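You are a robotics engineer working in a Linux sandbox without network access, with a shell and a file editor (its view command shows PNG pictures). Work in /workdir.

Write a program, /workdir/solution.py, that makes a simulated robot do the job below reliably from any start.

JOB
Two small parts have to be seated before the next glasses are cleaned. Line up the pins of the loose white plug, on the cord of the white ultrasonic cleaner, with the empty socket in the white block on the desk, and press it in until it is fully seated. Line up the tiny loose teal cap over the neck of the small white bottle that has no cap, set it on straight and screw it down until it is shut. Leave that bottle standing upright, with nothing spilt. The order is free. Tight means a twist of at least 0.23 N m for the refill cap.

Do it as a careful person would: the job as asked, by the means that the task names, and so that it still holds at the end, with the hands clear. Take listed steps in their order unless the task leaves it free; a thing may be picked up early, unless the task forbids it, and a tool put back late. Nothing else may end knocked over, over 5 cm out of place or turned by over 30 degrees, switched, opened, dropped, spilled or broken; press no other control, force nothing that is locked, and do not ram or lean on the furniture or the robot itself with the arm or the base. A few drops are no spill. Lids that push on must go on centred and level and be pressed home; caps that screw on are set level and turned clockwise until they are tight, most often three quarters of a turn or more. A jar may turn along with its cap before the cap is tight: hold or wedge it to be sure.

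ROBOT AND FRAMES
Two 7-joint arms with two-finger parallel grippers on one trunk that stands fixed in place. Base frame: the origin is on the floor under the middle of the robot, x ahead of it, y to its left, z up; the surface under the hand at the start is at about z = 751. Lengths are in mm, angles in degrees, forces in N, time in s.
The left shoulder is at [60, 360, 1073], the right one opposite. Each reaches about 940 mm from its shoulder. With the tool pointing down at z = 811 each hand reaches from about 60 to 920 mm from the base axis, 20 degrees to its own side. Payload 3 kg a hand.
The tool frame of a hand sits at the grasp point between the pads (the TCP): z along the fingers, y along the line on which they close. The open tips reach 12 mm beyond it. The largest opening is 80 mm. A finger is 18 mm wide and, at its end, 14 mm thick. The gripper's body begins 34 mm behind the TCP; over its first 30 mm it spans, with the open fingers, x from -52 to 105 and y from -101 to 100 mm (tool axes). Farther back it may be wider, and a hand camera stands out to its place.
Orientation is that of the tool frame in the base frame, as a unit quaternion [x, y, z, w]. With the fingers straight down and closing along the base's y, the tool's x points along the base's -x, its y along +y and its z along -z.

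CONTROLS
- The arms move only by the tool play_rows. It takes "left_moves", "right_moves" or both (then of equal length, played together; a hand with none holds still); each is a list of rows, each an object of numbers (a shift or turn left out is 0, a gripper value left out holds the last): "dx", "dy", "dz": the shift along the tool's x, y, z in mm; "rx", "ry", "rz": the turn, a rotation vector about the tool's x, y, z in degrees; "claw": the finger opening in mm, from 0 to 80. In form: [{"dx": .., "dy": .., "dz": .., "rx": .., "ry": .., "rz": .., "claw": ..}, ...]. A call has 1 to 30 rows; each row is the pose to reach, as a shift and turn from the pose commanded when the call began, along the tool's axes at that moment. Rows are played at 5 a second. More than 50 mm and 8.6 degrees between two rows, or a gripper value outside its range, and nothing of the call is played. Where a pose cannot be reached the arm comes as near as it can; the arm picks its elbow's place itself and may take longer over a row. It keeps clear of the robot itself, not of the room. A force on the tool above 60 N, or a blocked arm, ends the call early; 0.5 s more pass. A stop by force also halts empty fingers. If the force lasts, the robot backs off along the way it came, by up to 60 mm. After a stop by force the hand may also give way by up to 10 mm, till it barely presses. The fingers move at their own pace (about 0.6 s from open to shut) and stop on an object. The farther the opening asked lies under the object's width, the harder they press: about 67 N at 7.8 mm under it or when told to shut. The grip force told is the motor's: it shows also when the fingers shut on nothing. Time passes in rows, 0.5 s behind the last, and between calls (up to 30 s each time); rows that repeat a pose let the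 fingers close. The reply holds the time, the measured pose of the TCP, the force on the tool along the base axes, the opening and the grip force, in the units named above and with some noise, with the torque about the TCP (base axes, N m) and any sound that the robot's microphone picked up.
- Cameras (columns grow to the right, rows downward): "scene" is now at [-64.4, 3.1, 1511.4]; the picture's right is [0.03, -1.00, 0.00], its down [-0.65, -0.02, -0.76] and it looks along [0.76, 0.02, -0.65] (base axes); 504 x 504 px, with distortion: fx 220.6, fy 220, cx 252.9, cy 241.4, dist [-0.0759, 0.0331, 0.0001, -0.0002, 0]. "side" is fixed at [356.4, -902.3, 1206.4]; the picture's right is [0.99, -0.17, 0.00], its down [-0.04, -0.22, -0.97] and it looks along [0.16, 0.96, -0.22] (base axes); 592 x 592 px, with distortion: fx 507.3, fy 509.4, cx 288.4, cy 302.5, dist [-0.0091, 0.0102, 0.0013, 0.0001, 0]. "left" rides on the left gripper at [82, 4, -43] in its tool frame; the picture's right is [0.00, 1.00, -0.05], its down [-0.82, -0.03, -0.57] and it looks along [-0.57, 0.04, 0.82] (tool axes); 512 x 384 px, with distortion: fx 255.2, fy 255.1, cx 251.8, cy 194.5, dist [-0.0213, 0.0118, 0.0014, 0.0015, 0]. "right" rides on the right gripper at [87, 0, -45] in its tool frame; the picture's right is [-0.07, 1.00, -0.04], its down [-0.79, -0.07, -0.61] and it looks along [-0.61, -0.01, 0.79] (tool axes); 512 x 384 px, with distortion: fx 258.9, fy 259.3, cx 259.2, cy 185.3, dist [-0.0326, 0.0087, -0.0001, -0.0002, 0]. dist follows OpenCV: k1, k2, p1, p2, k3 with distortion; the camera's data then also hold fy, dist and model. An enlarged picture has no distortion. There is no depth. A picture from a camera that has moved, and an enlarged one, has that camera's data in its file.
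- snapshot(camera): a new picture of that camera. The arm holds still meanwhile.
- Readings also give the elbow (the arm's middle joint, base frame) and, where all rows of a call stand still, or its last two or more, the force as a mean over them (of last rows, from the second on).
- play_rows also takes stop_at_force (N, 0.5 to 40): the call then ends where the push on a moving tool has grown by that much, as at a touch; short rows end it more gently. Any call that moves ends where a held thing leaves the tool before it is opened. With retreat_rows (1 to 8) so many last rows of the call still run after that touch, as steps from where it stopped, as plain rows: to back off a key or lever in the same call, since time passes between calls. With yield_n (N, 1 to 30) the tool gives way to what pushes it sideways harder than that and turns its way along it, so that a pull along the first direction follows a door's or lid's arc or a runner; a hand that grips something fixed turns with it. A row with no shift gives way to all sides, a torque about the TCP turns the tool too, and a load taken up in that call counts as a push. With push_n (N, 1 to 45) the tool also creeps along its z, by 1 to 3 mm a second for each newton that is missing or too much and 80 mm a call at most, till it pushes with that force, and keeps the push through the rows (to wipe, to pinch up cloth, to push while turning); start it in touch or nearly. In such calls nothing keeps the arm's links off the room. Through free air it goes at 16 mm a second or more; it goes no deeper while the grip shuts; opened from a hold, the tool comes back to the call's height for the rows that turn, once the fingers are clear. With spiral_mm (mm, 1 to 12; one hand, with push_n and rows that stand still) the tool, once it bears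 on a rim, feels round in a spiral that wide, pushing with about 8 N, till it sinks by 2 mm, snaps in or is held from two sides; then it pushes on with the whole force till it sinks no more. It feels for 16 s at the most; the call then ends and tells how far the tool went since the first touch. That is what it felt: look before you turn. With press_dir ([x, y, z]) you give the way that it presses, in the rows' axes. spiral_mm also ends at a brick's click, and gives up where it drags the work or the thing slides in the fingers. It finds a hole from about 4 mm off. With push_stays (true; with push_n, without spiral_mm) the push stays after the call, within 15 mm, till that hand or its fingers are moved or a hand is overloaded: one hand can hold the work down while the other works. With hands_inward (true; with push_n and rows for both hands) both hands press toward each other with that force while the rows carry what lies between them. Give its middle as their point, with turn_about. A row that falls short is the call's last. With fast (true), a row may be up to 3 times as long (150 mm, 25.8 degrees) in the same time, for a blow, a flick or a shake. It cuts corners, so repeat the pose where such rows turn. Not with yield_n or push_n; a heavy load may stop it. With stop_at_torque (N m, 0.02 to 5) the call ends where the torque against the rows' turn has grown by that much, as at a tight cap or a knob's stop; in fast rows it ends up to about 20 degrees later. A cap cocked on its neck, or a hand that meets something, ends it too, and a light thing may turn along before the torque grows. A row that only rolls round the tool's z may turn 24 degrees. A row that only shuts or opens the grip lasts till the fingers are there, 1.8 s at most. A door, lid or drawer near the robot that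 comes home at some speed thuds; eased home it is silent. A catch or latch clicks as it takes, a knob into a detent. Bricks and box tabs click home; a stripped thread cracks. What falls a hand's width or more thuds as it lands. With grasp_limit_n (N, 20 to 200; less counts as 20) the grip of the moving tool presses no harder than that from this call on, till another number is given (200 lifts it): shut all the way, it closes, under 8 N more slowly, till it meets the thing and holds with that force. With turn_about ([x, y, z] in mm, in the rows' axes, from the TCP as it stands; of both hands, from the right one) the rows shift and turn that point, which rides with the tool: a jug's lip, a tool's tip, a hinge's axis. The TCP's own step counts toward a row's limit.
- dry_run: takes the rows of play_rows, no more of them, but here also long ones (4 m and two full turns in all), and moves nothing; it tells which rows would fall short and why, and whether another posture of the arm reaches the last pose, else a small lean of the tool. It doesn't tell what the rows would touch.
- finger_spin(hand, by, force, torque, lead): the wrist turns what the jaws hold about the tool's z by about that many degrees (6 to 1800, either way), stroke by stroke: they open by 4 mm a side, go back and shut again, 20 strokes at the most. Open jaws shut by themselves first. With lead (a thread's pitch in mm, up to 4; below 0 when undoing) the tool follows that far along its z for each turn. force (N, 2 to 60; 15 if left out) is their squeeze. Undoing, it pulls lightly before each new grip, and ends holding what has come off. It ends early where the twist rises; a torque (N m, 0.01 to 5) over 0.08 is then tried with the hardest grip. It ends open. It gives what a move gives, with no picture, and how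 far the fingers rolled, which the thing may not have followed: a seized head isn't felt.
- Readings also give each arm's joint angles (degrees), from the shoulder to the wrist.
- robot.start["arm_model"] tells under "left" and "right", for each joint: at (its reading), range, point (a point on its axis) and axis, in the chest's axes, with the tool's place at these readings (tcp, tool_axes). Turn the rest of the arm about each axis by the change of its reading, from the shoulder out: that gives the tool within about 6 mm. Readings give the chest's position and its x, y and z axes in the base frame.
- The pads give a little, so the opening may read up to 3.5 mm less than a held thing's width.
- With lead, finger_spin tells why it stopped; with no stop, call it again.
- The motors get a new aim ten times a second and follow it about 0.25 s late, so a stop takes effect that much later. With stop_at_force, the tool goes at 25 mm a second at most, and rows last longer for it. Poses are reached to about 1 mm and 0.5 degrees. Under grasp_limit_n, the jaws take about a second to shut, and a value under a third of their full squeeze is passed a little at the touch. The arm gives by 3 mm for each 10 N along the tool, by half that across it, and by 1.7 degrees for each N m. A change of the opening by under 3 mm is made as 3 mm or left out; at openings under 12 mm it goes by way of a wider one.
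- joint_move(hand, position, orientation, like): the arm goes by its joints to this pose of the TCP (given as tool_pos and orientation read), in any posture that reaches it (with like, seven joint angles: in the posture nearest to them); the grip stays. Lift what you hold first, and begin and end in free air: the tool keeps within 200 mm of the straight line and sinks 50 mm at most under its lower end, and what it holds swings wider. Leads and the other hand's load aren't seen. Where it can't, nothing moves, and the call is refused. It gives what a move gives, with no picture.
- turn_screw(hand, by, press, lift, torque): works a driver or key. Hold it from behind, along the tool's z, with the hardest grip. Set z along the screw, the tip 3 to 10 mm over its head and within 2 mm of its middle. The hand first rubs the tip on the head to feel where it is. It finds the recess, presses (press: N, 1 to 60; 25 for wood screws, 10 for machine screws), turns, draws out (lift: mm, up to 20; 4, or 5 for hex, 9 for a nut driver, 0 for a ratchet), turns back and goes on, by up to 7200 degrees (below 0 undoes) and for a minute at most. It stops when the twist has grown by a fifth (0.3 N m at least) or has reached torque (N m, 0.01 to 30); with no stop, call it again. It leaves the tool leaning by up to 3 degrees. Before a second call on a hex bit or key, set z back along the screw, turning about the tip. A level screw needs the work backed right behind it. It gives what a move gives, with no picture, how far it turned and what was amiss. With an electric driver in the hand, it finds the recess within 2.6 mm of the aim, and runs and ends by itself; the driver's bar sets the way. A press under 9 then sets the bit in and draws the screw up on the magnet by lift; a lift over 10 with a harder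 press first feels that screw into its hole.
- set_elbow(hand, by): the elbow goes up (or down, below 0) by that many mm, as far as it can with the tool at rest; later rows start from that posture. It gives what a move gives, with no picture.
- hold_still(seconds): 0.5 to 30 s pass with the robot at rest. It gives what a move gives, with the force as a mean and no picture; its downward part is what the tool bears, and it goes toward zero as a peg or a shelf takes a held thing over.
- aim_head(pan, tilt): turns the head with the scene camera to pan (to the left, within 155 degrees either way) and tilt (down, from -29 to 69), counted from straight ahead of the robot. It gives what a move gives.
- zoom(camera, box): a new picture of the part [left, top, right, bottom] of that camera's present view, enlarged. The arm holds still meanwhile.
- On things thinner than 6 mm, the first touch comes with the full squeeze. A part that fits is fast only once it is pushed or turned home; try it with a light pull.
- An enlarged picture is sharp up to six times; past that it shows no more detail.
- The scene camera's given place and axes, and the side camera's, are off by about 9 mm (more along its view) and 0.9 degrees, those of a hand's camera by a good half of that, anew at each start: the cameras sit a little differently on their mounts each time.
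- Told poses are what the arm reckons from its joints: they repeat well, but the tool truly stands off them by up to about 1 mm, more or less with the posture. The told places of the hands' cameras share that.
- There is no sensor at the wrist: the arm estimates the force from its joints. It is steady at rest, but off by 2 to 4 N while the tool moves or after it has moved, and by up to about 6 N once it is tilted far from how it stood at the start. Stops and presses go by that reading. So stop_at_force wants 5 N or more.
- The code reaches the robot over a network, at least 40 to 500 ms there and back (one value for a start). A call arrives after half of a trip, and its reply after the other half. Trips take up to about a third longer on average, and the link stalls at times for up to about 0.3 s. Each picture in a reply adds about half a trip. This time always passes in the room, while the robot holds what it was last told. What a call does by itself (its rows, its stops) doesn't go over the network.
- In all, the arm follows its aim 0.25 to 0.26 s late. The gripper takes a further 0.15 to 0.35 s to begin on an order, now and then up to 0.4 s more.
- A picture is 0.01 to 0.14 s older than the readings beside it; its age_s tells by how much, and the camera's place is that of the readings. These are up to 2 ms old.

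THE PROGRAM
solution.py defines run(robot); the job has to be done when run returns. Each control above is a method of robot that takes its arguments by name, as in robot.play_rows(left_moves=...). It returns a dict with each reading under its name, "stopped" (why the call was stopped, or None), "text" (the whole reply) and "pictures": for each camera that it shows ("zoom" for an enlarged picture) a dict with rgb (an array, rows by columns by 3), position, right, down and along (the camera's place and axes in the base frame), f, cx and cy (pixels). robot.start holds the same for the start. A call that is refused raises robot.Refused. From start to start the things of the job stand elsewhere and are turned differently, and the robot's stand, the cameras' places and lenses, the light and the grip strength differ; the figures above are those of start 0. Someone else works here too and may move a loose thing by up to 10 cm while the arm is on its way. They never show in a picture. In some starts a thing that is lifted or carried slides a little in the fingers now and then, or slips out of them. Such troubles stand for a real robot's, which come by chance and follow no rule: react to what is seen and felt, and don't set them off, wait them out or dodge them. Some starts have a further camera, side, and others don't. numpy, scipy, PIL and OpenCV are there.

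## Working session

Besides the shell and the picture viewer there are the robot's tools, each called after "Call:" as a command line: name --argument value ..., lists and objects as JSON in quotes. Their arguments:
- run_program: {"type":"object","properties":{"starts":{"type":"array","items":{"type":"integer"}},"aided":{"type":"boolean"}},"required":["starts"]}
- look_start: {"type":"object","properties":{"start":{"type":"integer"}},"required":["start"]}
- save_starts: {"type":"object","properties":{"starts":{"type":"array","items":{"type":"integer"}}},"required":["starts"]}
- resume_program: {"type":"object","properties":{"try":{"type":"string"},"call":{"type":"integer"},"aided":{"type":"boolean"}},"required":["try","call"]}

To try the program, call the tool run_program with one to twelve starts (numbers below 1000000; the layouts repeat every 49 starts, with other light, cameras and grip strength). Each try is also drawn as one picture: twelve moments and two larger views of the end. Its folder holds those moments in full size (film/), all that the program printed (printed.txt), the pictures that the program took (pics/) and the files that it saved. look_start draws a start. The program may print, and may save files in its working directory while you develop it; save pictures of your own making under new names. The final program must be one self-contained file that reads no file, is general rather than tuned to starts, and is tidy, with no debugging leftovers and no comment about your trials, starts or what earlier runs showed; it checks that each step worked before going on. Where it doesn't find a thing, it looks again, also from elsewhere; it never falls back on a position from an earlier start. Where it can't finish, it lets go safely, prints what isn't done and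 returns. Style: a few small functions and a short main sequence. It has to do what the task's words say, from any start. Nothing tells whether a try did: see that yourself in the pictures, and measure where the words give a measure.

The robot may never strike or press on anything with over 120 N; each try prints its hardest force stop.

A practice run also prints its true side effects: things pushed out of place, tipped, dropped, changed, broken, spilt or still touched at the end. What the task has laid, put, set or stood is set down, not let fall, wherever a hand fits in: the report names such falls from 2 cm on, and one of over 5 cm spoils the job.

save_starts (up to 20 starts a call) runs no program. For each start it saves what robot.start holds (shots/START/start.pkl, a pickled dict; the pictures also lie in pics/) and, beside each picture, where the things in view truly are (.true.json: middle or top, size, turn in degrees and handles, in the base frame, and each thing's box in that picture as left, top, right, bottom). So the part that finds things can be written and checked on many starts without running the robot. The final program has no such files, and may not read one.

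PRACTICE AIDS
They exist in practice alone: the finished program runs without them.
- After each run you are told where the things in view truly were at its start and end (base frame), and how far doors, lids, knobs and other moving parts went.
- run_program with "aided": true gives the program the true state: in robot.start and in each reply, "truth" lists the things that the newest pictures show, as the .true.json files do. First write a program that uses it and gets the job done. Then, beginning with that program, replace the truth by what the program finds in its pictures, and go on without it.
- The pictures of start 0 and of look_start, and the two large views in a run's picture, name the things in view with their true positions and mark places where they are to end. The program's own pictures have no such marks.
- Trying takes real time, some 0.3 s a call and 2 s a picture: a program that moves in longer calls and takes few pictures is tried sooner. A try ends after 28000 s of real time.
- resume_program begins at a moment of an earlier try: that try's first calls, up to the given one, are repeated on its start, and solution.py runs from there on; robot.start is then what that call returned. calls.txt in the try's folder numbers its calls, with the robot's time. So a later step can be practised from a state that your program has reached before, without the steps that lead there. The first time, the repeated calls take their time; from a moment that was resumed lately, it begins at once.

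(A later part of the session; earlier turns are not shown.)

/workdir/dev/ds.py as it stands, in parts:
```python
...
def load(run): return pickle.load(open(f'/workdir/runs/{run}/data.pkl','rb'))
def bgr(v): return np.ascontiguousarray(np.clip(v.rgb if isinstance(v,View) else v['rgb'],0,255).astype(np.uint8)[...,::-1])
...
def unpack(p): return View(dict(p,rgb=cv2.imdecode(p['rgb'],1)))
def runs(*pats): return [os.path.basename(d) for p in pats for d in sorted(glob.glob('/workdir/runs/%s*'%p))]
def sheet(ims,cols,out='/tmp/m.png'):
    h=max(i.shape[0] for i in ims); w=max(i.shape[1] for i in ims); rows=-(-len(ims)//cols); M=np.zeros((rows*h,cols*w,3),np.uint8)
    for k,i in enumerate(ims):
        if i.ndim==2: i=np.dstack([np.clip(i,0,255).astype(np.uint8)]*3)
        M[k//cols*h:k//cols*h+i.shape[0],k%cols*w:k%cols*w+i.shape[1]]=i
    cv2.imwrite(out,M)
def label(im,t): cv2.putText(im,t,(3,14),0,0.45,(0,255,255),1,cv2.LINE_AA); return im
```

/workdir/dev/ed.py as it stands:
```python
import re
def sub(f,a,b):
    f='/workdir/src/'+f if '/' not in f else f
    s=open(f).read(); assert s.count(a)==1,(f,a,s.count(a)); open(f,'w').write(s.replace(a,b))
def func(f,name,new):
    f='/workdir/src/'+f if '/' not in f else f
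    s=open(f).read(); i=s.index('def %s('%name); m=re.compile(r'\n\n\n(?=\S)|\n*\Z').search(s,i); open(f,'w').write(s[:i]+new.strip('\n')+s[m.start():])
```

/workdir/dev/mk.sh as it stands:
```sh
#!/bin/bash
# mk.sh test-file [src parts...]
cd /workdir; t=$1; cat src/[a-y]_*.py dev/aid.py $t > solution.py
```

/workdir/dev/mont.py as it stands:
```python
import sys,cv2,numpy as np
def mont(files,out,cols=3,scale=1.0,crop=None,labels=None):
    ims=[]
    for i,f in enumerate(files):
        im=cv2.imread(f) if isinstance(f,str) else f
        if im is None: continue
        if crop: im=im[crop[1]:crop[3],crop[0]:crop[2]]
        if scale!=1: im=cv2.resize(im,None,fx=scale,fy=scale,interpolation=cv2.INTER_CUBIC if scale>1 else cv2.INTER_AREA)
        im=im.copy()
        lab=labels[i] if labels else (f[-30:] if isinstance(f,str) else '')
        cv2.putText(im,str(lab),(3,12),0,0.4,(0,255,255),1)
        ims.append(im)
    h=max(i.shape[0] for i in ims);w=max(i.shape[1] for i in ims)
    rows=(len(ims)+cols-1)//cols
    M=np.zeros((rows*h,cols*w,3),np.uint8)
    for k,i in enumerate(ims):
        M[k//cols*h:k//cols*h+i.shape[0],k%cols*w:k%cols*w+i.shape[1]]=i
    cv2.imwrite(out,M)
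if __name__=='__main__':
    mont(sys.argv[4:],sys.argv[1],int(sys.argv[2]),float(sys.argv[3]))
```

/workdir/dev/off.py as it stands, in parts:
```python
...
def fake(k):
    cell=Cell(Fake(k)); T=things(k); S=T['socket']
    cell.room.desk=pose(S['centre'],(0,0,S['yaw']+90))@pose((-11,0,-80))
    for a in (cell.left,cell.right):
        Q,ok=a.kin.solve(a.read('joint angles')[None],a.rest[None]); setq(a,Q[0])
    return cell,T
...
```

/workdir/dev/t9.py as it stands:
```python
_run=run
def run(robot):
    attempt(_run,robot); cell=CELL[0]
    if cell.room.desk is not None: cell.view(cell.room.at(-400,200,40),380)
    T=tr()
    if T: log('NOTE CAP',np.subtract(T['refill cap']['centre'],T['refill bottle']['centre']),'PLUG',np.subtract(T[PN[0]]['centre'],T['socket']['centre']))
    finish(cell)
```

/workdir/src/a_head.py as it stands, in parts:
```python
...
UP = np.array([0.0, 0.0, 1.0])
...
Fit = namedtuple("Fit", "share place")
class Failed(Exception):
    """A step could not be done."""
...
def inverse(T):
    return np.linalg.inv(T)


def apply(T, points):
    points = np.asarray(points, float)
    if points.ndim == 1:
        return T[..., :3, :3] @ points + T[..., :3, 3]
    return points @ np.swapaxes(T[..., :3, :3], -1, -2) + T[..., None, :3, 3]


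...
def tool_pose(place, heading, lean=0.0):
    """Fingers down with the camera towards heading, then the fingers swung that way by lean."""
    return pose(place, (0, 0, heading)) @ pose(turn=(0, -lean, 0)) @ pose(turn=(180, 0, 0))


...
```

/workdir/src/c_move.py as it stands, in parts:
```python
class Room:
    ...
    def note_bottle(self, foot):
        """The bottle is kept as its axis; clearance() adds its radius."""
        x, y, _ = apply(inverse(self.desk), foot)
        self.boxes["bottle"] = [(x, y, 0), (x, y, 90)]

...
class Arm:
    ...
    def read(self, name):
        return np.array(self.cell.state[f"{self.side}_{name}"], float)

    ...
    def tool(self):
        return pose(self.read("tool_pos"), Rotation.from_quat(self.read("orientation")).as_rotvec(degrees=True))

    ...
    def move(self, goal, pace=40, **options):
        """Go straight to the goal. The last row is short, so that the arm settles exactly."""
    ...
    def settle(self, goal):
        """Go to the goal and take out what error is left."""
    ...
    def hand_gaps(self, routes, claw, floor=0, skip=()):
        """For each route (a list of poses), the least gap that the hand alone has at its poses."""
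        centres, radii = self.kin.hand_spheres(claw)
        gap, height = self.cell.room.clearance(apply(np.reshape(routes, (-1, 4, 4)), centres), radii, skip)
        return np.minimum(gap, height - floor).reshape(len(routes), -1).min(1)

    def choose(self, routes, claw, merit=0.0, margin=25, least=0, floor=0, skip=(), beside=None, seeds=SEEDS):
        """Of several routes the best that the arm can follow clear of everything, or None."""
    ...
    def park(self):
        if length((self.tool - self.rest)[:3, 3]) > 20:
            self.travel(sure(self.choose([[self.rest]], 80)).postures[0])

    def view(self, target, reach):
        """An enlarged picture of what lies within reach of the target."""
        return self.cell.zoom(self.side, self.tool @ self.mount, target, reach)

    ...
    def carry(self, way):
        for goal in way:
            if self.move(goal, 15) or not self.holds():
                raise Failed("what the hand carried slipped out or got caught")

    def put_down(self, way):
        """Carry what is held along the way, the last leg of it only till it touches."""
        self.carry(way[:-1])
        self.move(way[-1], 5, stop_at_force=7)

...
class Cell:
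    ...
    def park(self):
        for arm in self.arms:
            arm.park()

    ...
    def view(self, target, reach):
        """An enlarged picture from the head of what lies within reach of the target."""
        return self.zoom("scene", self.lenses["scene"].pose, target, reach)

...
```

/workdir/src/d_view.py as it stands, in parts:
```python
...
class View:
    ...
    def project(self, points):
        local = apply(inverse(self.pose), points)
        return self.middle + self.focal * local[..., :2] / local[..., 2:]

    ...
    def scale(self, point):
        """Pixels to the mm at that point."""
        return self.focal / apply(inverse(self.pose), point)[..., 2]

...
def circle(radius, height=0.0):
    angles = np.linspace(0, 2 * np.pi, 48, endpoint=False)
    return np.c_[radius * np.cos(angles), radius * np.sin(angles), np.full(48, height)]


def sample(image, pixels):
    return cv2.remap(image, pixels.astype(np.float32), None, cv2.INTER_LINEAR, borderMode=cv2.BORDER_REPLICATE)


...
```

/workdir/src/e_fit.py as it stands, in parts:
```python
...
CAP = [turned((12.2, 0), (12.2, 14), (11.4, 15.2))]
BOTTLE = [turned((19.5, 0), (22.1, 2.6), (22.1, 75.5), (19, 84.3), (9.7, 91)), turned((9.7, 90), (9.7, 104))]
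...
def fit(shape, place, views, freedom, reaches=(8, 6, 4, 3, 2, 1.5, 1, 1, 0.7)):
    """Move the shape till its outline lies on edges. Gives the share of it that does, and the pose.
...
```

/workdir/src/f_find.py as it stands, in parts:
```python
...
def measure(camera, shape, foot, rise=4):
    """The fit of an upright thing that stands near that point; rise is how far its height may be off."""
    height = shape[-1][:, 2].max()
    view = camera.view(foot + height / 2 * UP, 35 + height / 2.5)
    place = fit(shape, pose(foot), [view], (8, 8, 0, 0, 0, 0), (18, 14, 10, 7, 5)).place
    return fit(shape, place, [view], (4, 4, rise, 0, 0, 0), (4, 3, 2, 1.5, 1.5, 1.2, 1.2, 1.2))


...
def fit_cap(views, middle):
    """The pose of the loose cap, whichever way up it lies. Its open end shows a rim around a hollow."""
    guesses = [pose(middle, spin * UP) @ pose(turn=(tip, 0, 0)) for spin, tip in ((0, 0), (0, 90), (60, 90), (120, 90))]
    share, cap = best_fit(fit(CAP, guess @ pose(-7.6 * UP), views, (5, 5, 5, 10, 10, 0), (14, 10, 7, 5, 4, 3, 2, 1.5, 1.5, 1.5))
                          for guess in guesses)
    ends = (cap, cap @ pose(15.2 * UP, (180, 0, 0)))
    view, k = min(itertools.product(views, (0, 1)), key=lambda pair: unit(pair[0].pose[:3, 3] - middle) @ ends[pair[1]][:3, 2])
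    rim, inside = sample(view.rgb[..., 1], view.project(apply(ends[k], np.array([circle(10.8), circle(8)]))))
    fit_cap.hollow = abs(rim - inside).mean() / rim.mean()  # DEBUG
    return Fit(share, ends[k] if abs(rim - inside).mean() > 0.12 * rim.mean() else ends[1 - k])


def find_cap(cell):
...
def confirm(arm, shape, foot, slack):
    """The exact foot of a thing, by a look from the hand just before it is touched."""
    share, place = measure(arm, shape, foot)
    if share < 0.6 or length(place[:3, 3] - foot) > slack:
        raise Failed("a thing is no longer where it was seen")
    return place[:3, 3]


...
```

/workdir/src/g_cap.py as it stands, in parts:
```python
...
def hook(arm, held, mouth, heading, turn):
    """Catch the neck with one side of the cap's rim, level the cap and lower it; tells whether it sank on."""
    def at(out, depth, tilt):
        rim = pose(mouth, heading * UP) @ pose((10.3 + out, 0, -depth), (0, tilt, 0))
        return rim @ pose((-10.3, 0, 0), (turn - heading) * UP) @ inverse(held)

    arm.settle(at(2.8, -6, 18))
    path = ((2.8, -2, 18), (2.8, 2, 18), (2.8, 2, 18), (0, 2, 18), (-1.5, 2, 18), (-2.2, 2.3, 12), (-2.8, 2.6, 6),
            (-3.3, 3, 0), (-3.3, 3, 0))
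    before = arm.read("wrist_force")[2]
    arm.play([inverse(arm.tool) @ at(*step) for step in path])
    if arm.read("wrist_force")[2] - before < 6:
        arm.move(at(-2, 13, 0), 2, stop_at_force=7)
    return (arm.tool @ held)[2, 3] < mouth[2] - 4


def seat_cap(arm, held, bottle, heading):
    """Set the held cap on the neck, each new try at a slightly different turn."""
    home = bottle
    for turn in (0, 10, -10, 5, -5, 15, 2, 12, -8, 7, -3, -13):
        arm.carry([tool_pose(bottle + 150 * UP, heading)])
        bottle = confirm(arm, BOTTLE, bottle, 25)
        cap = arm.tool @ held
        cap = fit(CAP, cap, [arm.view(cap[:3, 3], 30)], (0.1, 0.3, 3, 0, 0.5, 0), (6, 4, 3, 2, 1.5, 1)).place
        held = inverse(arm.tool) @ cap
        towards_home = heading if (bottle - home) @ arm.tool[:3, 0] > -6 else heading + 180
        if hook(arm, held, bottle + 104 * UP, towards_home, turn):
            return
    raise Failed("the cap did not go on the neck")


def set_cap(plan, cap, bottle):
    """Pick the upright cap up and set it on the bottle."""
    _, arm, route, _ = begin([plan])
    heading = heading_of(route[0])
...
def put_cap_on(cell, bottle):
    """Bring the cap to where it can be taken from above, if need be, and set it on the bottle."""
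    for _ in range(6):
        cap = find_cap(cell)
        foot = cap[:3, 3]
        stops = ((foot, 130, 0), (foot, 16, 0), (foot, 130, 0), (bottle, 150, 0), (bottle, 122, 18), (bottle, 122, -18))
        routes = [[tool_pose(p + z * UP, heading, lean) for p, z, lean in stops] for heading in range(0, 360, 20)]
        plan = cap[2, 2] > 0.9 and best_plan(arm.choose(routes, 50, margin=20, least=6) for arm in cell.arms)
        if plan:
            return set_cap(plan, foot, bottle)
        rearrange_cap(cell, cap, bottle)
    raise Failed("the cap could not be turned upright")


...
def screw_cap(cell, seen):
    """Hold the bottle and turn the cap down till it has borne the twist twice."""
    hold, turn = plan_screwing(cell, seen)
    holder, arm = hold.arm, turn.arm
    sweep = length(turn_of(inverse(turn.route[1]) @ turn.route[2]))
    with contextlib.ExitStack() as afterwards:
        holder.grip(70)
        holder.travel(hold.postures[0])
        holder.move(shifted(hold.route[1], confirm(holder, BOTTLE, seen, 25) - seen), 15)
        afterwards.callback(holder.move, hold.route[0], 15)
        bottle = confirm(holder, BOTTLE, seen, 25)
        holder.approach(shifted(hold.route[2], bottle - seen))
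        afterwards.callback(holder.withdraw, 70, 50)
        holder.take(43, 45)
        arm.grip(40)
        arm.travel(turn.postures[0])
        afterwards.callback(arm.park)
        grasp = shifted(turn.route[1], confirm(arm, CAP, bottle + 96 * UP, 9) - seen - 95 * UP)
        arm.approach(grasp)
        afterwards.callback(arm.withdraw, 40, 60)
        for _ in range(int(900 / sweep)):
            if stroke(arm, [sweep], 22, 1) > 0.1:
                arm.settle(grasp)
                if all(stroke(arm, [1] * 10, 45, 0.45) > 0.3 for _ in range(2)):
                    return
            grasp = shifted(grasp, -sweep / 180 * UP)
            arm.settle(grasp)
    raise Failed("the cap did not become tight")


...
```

```bash
cd /workdir; cat > dev/s4.py <<'E'
# s4.py RUN...: compact cap log
import sys,glob,re
for d in [d for p in sys.argv[1:] for d in sorted(glob.glob('/workdir/runs/%s*'%p))]:
    out=d[14:]+':'
    for l in open(d+'/long.txt'):
        for pat,fmt in ((r'#(\d+) fit_cap Fit\((\S+).*z\[.* (\S+?) *\].*hollow (\S+)',' #{} cap {} z{} o{}'),(r'hook (\w)',' {}'),(r'heard: (.{5})',' *{}*'),(r'TROUBLE (.{0,50})',' !{}!'),(r'(rearrange_cap|set_cap|screw_cap)  ',' {}'),(r'plan_screwing Plan\((\S+) (\w).*Plan\((\S+)',' P({}{} {})'),(r'stroke (\S+) .* gap (\d)',' {}'),(r'^NOTE (.*)',' {}'),(r'^(Traceback|REFUSED)',' {}'),(r'^END (\S+)',' t{}'),(r'#(\d+) .*out of reach',' reach#{}'),(r'measure Fit\((0\.[0-7]\d).* (cap|bottle) (\w)',' m{}{}{}')):
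            m=re.search(pat,l)
            if m: out+=fmt.format(*m.groups())
    print(out)
E
python dev/s4.py 054 055
```

```text
054_start198: m0.15bottles m0.29bottles *snap'* m0.15bottles m0.30bottles #257 cap 0.99 z1. o0.02 reach#279 REFUSED F !shut_bottle play_rows was refused: row 1 steps far! m0.16bottles m0.28bottles #307 cap 1.00 z1. o0.03 T set_cap m0.14bottles m0.29bottles m0.19bottles m0.23bottler m0.23bottler m0.30bottler m0.23bottler m0.25bottler m0.30bottler !shut_bottle no standing bottle was found! m0.15bottles m0.29bottles m0.39bottles m0.23bottler m0.19bottler m0.21bottler m0.22bottler m0.27bottler m0.31bottler !shut_bottle no standing bottle was found! m0.15bottles m0.29bottles m0.38bottles m0.22bottler m0.21bottler m0.23bottler m0.24bottler m0.25bottler m0.34bottler !shut_bottle no standing bottle was found! m0.14bottles m0.29bottles m0.20bottles m0.34bottler m0.22bottler m0.24bottler m0.21bottler m0.30bottler m0.25bottler !shut_bottle no standing bottle was found! m0.14bottles m0.29bottles m0.21bottles m0.23bottler m0.23bottler m0.33bottler m0.16bottler m0.27bottler m0.33bottler !shut_bottle no standing bottle was found! m0.16bottles m0.29bottles m0.39bottles m0.32bottler m0.22bottler m0.28bottler m0.23bottler m0.26bottler m0.31bottler !shut_bottle no standing bottle was found! CAP [ 0.  0. 52.] PLUG [-14.   0.   0.] t595.4
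054_start201: *snap'* #173 cap 1.00 z-1. o0.17 rearrange_cap #202 cap 0.99 z-1. o0.41 rearrange_cap #231 cap 1.00 z0.06 o0.27 rearrange_cap #259 cap 0.99 z1. o0.02 reach#280 REFUSED F !shut_bottle play_rows was refused: row 1 steps far! #306 cap 0.99 z1. o0.03 reach#327 REFUSED F !shut_bottle play_rows was refused: row 1 steps far! #353 cap 0.82 z1. o0.02 F T set_cap m0.27bottles P(2.86r 3.67) 0.03 0.02 0.04 -0.01 -0.11 0.00 0.01 -0.01 0.02 0.14 0.58 0.59 screw_cap CAP [ 0.  0. 47.] PLUG [-13.   0.   0.] t827.8
054_start202: !plug_in the plug has turned in the fingers! *snap'* #271 cap 1.00 z1. o0.06 F reach#297 T set_cap P(2.45r 3.98) m0.77bottler -0.13 -0.06 -0.04 -0.08 0.02 -0.01 -0.08 -0.13 0.37 0.37 0.42 screw_cap CAP [ 0.  0. 47.] PLUG [-13.   2.   0.] t682.7
054_start203: m0.19bottles !plug_in what the hand carried slipped out or got c! m0.19bottles *snap'* m0.20bottles m0.30bottles m0.15bottles #348 cap 1.00 z-1. o0.13 rearrange_cap #379 cap 0.99 z-0.04 o0.08 rearrange_cap #409 cap 0.99 z1. o0.02 reach#430 REFUSED F reach#432 !shut_bottle play_rows was refused: row 1 steps far! m0.22bottles m0.30bottles m0.19bottles #465 cap 0.99 z1. o0.04 reach#486 REFUSED F reach#488 !shut_bottle play_rows was refused: row 1 steps far! m0.21bottles m0.31bottles m0.19bottles m0.22bottler m0.29bottler #523 cap 0.99 z1. o0.02 T set_cap P(2.65r 4.28) m0.79bottler -0.08 -0.08 0.07 0.02 -0.14 0.03 0.02 0.02 0.04 0.38 0.66 0.53 screw_cap CAP [ 0.  0. 47.] PLUG [-14.   2.   0.] t999.3
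054_start204: m0.28bottles *snap'* m0.28bottles m0.35bottles #268 cap 1.00 z1. o0.06 rearrange_cap #298 cap 1.00 z1. o0.03 reach#319 REFUSED F !shut_bottle play_rows was refused: row 1 steps far! m0.27bottles m0.35bottles #345 cap 1.00 z1. o0.07 F reach#371 T set_cap m0.27bottles m0.35bottles P(2.80r 3.60) -0.03 -0.32 -0.07 0.05 0.01 -0.12 0.11 0.05 0.02 0.17 0.55 0.41 screw_cap CAP [ 0.  0. 47.] PLUG [-14.  -2.   0.] t765.5
054_start206: m0.24bottles m0.32bottles m0.41bottles *snap'* m0.24bottles m0.32bottles m0.45bottles #269 cap 1.00 z1. o0.07 reach#289 REFUSED F reach#291 !shut_bottle play_rows was refused: row 1 steps far! m0.25bottles m0.31bottles m0.41bottles #324 cap 1.00 z-1. o0.13 rearrange_cap #356 cap 0.99 z-1. o0.48 rearrange_cap #386 cap 1.00 z-0.01 o0.35 rearrange_cap #418 cap 0.99 z1. o0.06 F reach#444 F reach#451 F reach#463 REFUSED F !shut_bottle play_rows was refused: row 1 steps far! m0.26bottles #489 cap 0.99 z1. o0.05 T set_cap m0.27bottles m0.34bottles m0.41bottles P(2.83r 3.47) reach#557 0.00 -0.20 0.06 -0.07 -0.01 0.00 0.04 0.01 0.02 0.33 0.43 0.53 screw_cap CAP [ 0.  0. 47.] PLUG [-14.   0.   0.] t1193.0
055_start106: #77 cap 0.92 z1. o0.02 !shut_bottle what the hand carried slipped out or g! #109 cap 0.99 z-1. o0.18 rearrange_cap #134 cap 0.99 z-0. o0.31 rearrange_cap #163 cap 1.00 z1. o0.02 T set_cap P(2.57r 3.65) m0.78bottler m0.76capl -0.02 -0.02 -0.01 -0.02 -0.10 -0.03 -0.02 -0.02 0.02 0.37 0.49 0.46 screw_cap CAP [ 0.  0. 47.] t473.4
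055_start133: #68 cap 1.00 z1. o0.04 T set_cap P(2.37r 2.59) m0.78bottler 0.01 0.03 0.00 -0.04 -0.07 0.06 -0.05 0.02 0.01 0.34 0.50 0.36 screw_cap CAP [ 0.  0. 47.] t361.7
055_start134: #71 cap 0.99 z1. o0.04 F m0.37bottler !shut_bottle a thing is no longer where it was seen! P(2.70r 3.82) -0.03 0.02 -0.03 0.09 -0.06 -0.08 -0.04 -0.03 0.33 0.41 0.40 screw_cap CAP [ 0.  0. 47.] t340.5
055_start144: #75 cap 1.00 z1. o0.05 rearrange_cap #105 cap 1.00 z1. o0.04 rearrange_cap #135 cap 1.00 z1. o0.06 rearrange_cap #165 cap 1.00 z1. o0.05 rearrange_cap #195 cap 1.00 z1. o0.04 rearrange_cap #225 cap 0.99 z1. o0.07 rearrange_cap !shut_bottle the cap could not be turned upright! #258 cap 1.00 z-1. o0.12 rearrange_cap #289 cap 1.00 z1. o0.05 rearrange_cap #320 cap 1.00 z1. o0.09 rearrange_cap #350 cap 1.00 z1. o0.05 rearrange_cap #379 cap 1.00 z1. o0.04 rearrange_cap #408 cap 0.99 z1. o0.06 rearrange_cap !shut_bottle the cap could not be turned upright! #441 cap 1.00 z1. o0.03 rearrange_cap #472 cap 1.00 z1. o0.03 rearrange_cap #502 cap 1.00 z1. o0.04 rearrange_cap #531 cap 1.00 z1. o0.04 rearrange_cap #561 cap 1.00 z1. o0.07 rearrange_cap #593 cap 1.00 z1. o0.04 rearrange_cap !shut_bottle the cap could not be turned upright! #625 cap 1.00 z1. o0.05 rearrange_cap #655 cap 1.00 z1. o0.05 rearrange_cap #686 cap 1.00 z1. o0.03 rearrange_cap #719 cap 1.00 z1. o0.04 rearrange_cap #748 cap 1.00 z1. o0.05 rearrange_cap #779 cap 1.00 z1. o0.05 rearrange_cap !shut_bottle the cap could not be turned upright! CAP [ -62. -271.  -44.] t1180.5
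055_start198: #76 cap 0.99 z1. o0.02 F T set_cap m0.79bottles P(2.54r 3.23) m0.79bottler m0.76bottler reach#151 -0.02 reach#158 -0.14 reach#165 0.03 0.06 -0.04 0.06 0.04 0.06 0.09 0.49 0.42 0.53 screw_cap CAP [ 0.  0. 47.] t348.9
```

```bash
cd /workdir && grep -A22 '#90 zoom' runs/055_start134/long.txt | cut -c1-230; grep -h 'hook [TF]' runs/0[2-5]*/log.txt | awk '{print $3,$NF}' | sort | uniq -c | awk '{printf "%s:%s(%s) ",$2,$3,$1}'; echo; grep -B3 -A3 '#151 play' runs/055_start198/long.txt | cut -c1-330
```

```text
   #90 zoom right
   #91 play_ r 126.3 [573.8, 124.1, 876.3] F [-0.2, -0.1, 0.4] Tz 0.22 0.17 gap 24.8 27.1 [ 51.  41.  -5.  89. -20.  51. 100.]  
   #92 play_ r 127.6 [573.8, 125.7, 876.7] F [0.4, 1.2, 1.2] Tz 0.21 0.08 gap 24.8 27.4 [ 50.  40.  -4.  89. -20.  51. 100.]  
   #93 play_ r 128.8 [572.9, 124.6, 876.7] F [-0.4, 1.1, 1.5] Tz 0.21 0.02 gap 24.8 27.2 [ 50.  40.  -4.  90. -20.  50. 100.]  
   #94 play_ r 130.1 [573.9, 126.1, 876.6] F [0.9, 0.4, 0.1] Tz 0.22 0.25 gap 24.8 27.2 [ 50.  41.  -4.  89. -20.  51. 100.]  
   #95 play_ r 132.5 [581.9, 117.9, 868.3] F [-1.5, 0.6, 5.4] Tz 0.2 0.14 gap 24.8 27.1 [38. 42.  5. 88. -4. 51. 85.]  
   #96 play_ r 134.1 [582.2, 117.6, 865.5] F [-0.2, 0.5, -0.7] Tz 0.19 0.01 gap 24.7 27.1 [38. 42.  5. 88. -4. 51. 85.] {'stop_at_force': 7} ["stopped in row 5 (right hand): the force on the tool changed by as much as was asked; t
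#96 hook False held [-0.1 -0.1 15.7] z[-0.  0. -1.] h140 turn 0 depth -2.5 
   #97 play_ r 135.6 [579.7, 119.6, 898.8] F [-0.2, -0.8, -1.0] Tz 0.19 -0.06 gap 24.7 26.8 [38. 39.  5. 88. -4. 53. 84.]  
   #98 zoom right
#98 measure Fit(0.37 [592.5 112.9 747.8] z[0. 0. 1.] h180) bottle right 
   #99 play_ r 137.1 [579.4, 119.3, 923.5] F [0.0, 1.1, -1.8] Tz 0.18 -0.07 gap 24.7 27.4 [38. 37.  6. 88. -4. 56. 84.]  
   #100 play_ r 141.3 [564.3, -131.7, 889.5] F [-0.4, 1.3, -0.8] Tz 0.14 0.0 gap 24.7 26.9 [ 23.  16.   1. 127.  -1.  37.  65.]  
   #101 play_ r 143.6 [564.7, -131.3, 860.3] F [0.0, 0.9, 0.1] Tz 0.09 0.16 gap 24.7 26.7 [ 23.  20.   1. 127.  -1.  33.  65.] {'stop_at_force': 7} ["stopped in row 8 (right hand): the force on the tool changed by as much as was a
   #102 play_ r 144.9 [564.7, -131.3, 860.3] F [-0.1, 0.8, 0.4] Tz 0.1 0.17 gap 49.7 0.1 [ 23.  20.   1. 127.  -1.  33.  65.]  
   #103 play_ r 147.3 [564.9, -131.2, 971.0] F [0.2, -0.2, -0.4] Tz 0.08 -0.06 gap 49.7 0.1 [ 23.   8.   1. 124.  -0.  48.  65.]  
#103 set_cap FAILED a thing is no longer where it was seen
TROUBLE shut_bottle a thing is no longer where it was seen
   #104 joint r 149.4 [565.4, -229.3, 1041.3] F [-0.6, 0.9, 0.1] Tz 0.09 -0.03 gap 49.7 0.2 [ 18.  -3.  -3. 126.  -2.  56.  46.]  
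   #105 joint r 150.7 [538.0, -322.5, 1101.8] F [-0.7, 1.8, 0.3] Tz 0.18 0.15 gap 49.7 0.1 [  9. -13.  -4. 129.  -3.  64.  28.]  
   #106 joint r 152.0 [478.1, -415.2, 1159.6] F [-0.2, 0.8, 0.3] Tz 0.1 0.25 gap 49.7 0.0 [  1. -25.  -7. 131.  -4.  74.   6.]  
   #107 joint r 154.1 [400.1, -480.4, 1200.0] F [0.4, 1.3, 0.5] Tz 0.09 -0.06 gap 49.7 0.1 [ -6. -37. -10. 134.  -6.  83. -13.]  
   #108 zoom scene
FAILED:moved(8) False:-0.0(1) False:-0.1(4) False:-0.2(1) False:-0.3(1) False:-0.7(1) False:-0.8(1) False:-2.5(1) False:0.0(3) False:0.1(3) False:0.2(4) False:0.3(3) False:0.4(3) False:0.5(2) False:0.6(2) False:0.7(3) False:0.9(1) False:1.0(1) True:-7.0(3) True:-7.3(2) True:-7.5(1) True:-7.7(1) True:-7.9(2) True:-8.0(5) True:-8.1(2) True:-8.2(1) True:-8.3(1) True:-8.4(1) True:-8.5(1) 
   #148 play_ l 193.5 [460.2, 113.8, 851.1] F [-0.6, -0.6, 2.3] Tz -0.17 0.07 gap 40.0 0.1 [ 21.  37.  14. 102. -11.  93.   1.]  
   #149 play_ l 194.7 [458.9, 114.4, 851.4] F [-1.3, -0.7, 2.0] Tz -0.1 0.05 gap 40.0 0.1 [ 21.  36.  14. 102. -11.  93.   1.]  
   #150 play_ l 196.4 [459.0, 114.6, 851.5] F [-1.1, -0.5, 2.0] Tz -0.14 0.07 gap 25.0 20.4 [ 21.  36.  14. 102. -11.  93.   1.]  
   #151 play_ l 199.1 [459.5, 114.7, 851.0] F [0.6, 0.9, 1.5] Tz -0.14 -0.09 gap 25.0 20.4 [ 20.  31.  26. 115. -42.  85. -17.] {'push_n': 6} ["left hand out of reach, approached as far as the arm can: row 8 (row 8: the arm would meet the robot's body; short by 0.0 mm and 4.0 degrees)", 'stopped in row 8 (left hand): the arm was
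   #152 play_ l 200.3 [459.4, 114.6, 851.0] F [0.1, 0.1, 1.6] Tz -0.11 -0.11 gap 40.0 0.0 [ 20.  31.  26. 115. -43.  85. -17.]  
#152 stroke -0.02 [459.4 114.6 851. ] gap 22 F [ 0.3 -0.6  2. ] 
   #153 play_ l 202.3 [460.0, 114.2, 850.9] F [-1.1, -2.2, 1.3] Tz -0.31 -0.11 gap 40.0 0.0 [ 15.  38.  21. 102. -15.  94.   4.]  
```

```bash
cd /workdir && cat > /tmp/c1.py <<'E'
exec(open('/workdir/dev/ds.py').read())
D=load('055_start144'); cell,T=fake(144%49); cell.room.desk=D['desk']
bottle=np.array(D['truth']['refill bottle'][0]['centre'])-52*UP; cell.room.note_bottle(bottle); foot=D['fit_cap'][0]['r'][1][:3,3]
print(cell.room.boxes['bottle'],foot,cell.room.desk[:3,3])
stops = ((foot, 130, 0), (foot, 16, 0), (foot, 130, 0), (bottle, 150, 0), (bottle, 122, 18), (bottle, 122, -18))
for arm in cell.arms:
  routes = [[tool_pose(p + z * UP, heading, lean) for p, z, lean in stops] for heading in range(0, 360, 20)]
  print(np.array([arm.hand_gaps([[T] for T in r],50) for r in routes]).round().T)
  p=arm.choose(routes, 50, margin=20, least=6); print(p and p.worth)
ims=[]
for r in runs('054','055'):
    for e in load(r).get('fit_cap',[])[:8]:
        if len(ims)>=40*1: break
        if r in('054_start201','054_start203','054_start206','055_start144'):
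            o=[]
            for p in e['views'][:3]:
                v=unpack(p); c=v.project(apply(e['r'][1],7.6*UP)); k=int(19*v.scale(e['r'][1][:3,3])); im=bgr(v); im=cv2.resize(cv2.getRectSubPix(im,(2*k,2*k),tuple(c.round())),(100,100),interpolation=cv2.INTER_AREA); o.append(np.clip(im*(220/np.percentile(im,99)),0,255).astype(np.uint8))
            ims.append(label(np.hstack(o),r[9:]+' t%s z%.0f'%(e['truth']['tilt'],e['r'][1][2,2])))
sheet(ims,5)
E
python /tmp/c1.py
```

```text
[(np.float64(-318.63050356056226), np.float64(386.63357131232857), 0), (np.float64(-318.63050356056226), np.float64(386.63357131232857), 90)] [522.27  17.38 748.97] [905.42 -78.85 748.83]
[[139. 139. 122. 117. 129. 139. 139. 131. 133. 139. 139. 139. 139. 139. 139. 139. 131. 133.]
 [ 25.  25.  25.  25.  25.  25.  25.  25.  25.  25.  25.  25.  25.  25.  25.  25.  25.  25.]
 [139. 139. 122. 117. 129. 139. 139. 131. 133. 139. 139. 139. 139. 139. 139. 139. 131. 133.]
 [ 55.  55.  55.  55.  55.  55.  55.  55.  55.  55.  55.  55.  55.  55.  55.  55.  55.  55.]
 [ 30.  30.  30.  30.  30.  30.  30.  30.  30.  30.  30.  30.  30.  30.  30.  30.  30.  30.]
 [ 22.  22.  22.  23.  30.  30.  30.  30.  30.  30.  30.  30.  30.  30.  30.  25.  22.  22.]]
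2.792258309538321
[[139. 139. 128. 123. 135. 139. 139. 131. 133. 139. 139. 139. 139. 139. 139. 139. 131. 133.]
 [ 25.  25.  25.  25.  25.  25.  25.  25.  25.  25.  25.  25.  25.  25.  25.  25.  25.  25.]
 [139. 139. 128. 123. 135. 139. 139. 131. 133. 139. 139. 139. 139. 139. 139. 139. 131. 133.]
 [ 55.  55.  55.  55.  55.  55.  55.  55.  55.  55.  55.  55.  55.  55.  55.  55.  55.  55.]
 [ 30.  30.  30.  30.  30.  30.  30.  30.  30.  30.  30.  30.  30.  30.  30.  30.  30.  30.]
 [ 28.  28.  28.  29.  30.  30.  30.  30.  30.  30.  30.  30.  30.  30.  30.  30.  28.  28.]]
None
```

View /tmp/m.png

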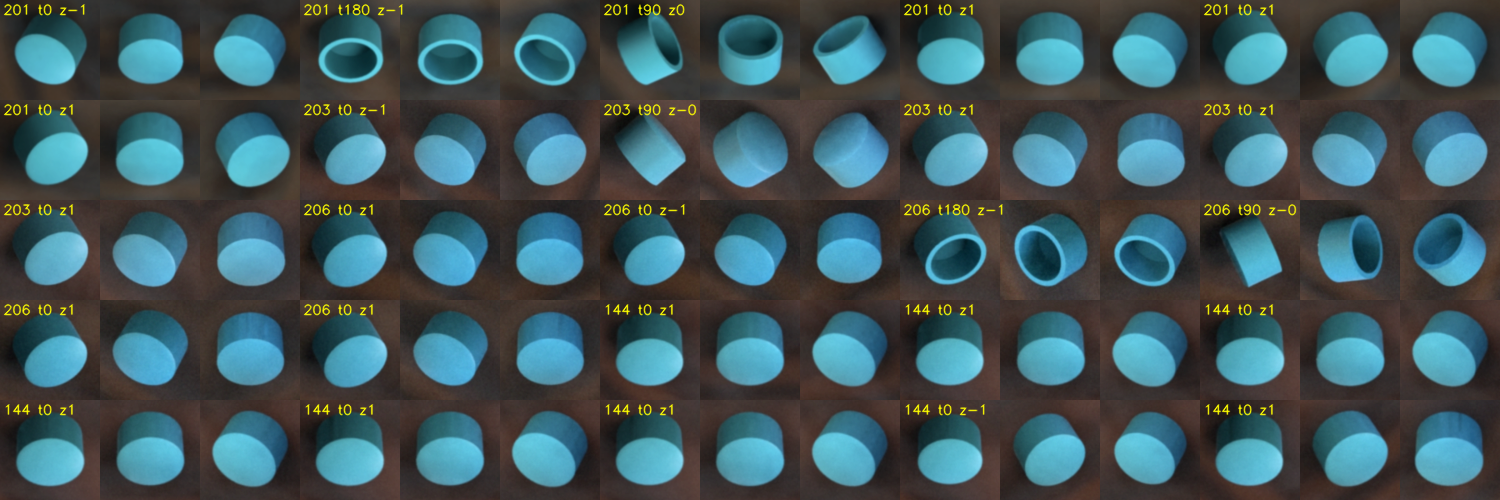

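```bash
cd /workdir && python - <<'E'
exec(open('dev/ed.py').read())
sub('f_find.py','''    rim, inside = sample(view.rgb[..., 1], view.project(apply(ends[k], np.array([circle(10.8), circle(8)]))))
    fit_cap.hollow = abs(rim - inside).mean() / rim.mean()  # DEBUG
    return Fit(share, ends[k] if abs(rim - inside).mean() > 0.12 * rim.mean() else ends[1 - k])
''','''    rings = sample(view.rgb[..., 1], view.project(apply(ends[k], [circle(radius) for radius in (7, 9.5, 10.5, 11.5)])))
    fit_cap.hollow = np.median(rings[0] / rings.max(0))  # DEBUG
    return Fit(share, ends[k] if np.median(rings[0] / rings.max(0)) < 0.87 else ends[1 - k])
''')
sub('g_cap.py','''        cap = find_cap(cell)
''','''        cap = find_cap(cell)
        cell.park()
''')
sub('g_cap.py','''    arm.settle(at(2.8, -6, 18))
''','''    def sunk():
        return mouth[2] - (arm.tool @ held)[2, 3]

    arm.settle(at(2.8, -6, 18))
''')
sub('g_cap.py','''    return (arm.tool @ held)[2, 3] < mouth[2] - 4
''','''    if 1.3 < sunk() < 6:
        arm.move(at(-2, 13, 0), 2, stop_at_force=10)
    return sunk() > 4
''')
func('g_cap.py','seat_cap','''
def seat_cap(arm, held, bottle, heading):
    """Set the held cap on the neck, each new try at a slightly different turn. A bottle that comes up with it is capped."""
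    home = bottle
    arm.carry([tool_pose(bottle + 150 * UP, heading)])
    for turn in (0, 10, -10, 5, -5, 15, 2, 12, -8, 7, -3, -13):
        bottle = confirm(arm, BOTTLE, bottle, 25)
        cap = arm.tool @ held
        cap = fit(CAP, cap, [arm.view(cap[:3, 3], 30)], (0.1, 0.3, 3, 0, 0.5, 0), (6, 4, 3, 2, 1.5, 1)).place
        held = inverse(arm.tool) @ cap
        towards_home = heading if (bottle - home) @ arm.tool[:3, 0] > -6 else heading + 180
        if hook(arm, held, bottle + 104 * UP, towards_home, turn):
            return
        arm.carry([tool_pose(bottle + 150 * UP, heading)])
        if measure(arm, BOTTLE, bottle + 34 * UP, rise=0.3).share > 0.7:
            return arm.put_down([tool_pose(bottle + 105 * UP, heading)])
    raise Failed("the cap did not go on the neck")
''')
sub('g_cap.py','45, 0.45)','45, 0.4)')
E
cat > /tmp/c2.py <<'E'
exec(open('/workdir/dev/ds.py').read())
o=[]
for r in runs('054','055'):
    for e in load(r).get('fit_cap',[])[:10]:
        f=fit_cap([unpack(p) for p in e['views']],e['middle']); o.append((e['truth']['tilt'],round(float(fit_cap.hollow),2)))
print(sorted(o))
E
python /tmp/c2.py; dev/mk.sh dev/t9.py
```

```text
[(0, 0.99), (0, 0.99), (0, 0.99), (0, 1.0), (0, 1.0), (0, 1.0), (0, 1.0), (0, 1.0), (0, 1.0), (0, 1.0), (0, 1.0), (0, 1.0), (0, 1.0), (0, 1.0), (0, 1.0), (0, 1.0), (0, 1.0), (0, 1.0), (0, 1.0), (0, 1.0), (0, 1.0), (0, 1.0), (0, 1.0), (0, 1.0), (0, 1.0), (0, 1.0), (0, 1.0), (0, 1.0), (0, 1.0), (0, 1.0), (0, 1.0), (0, 1.0), (0, 1.0), (0, 1.0), (90, 0.61), (90, 0.62), (90, 0.62), (90, 0.99), (180, 0.42), (180, 0.46)]
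```

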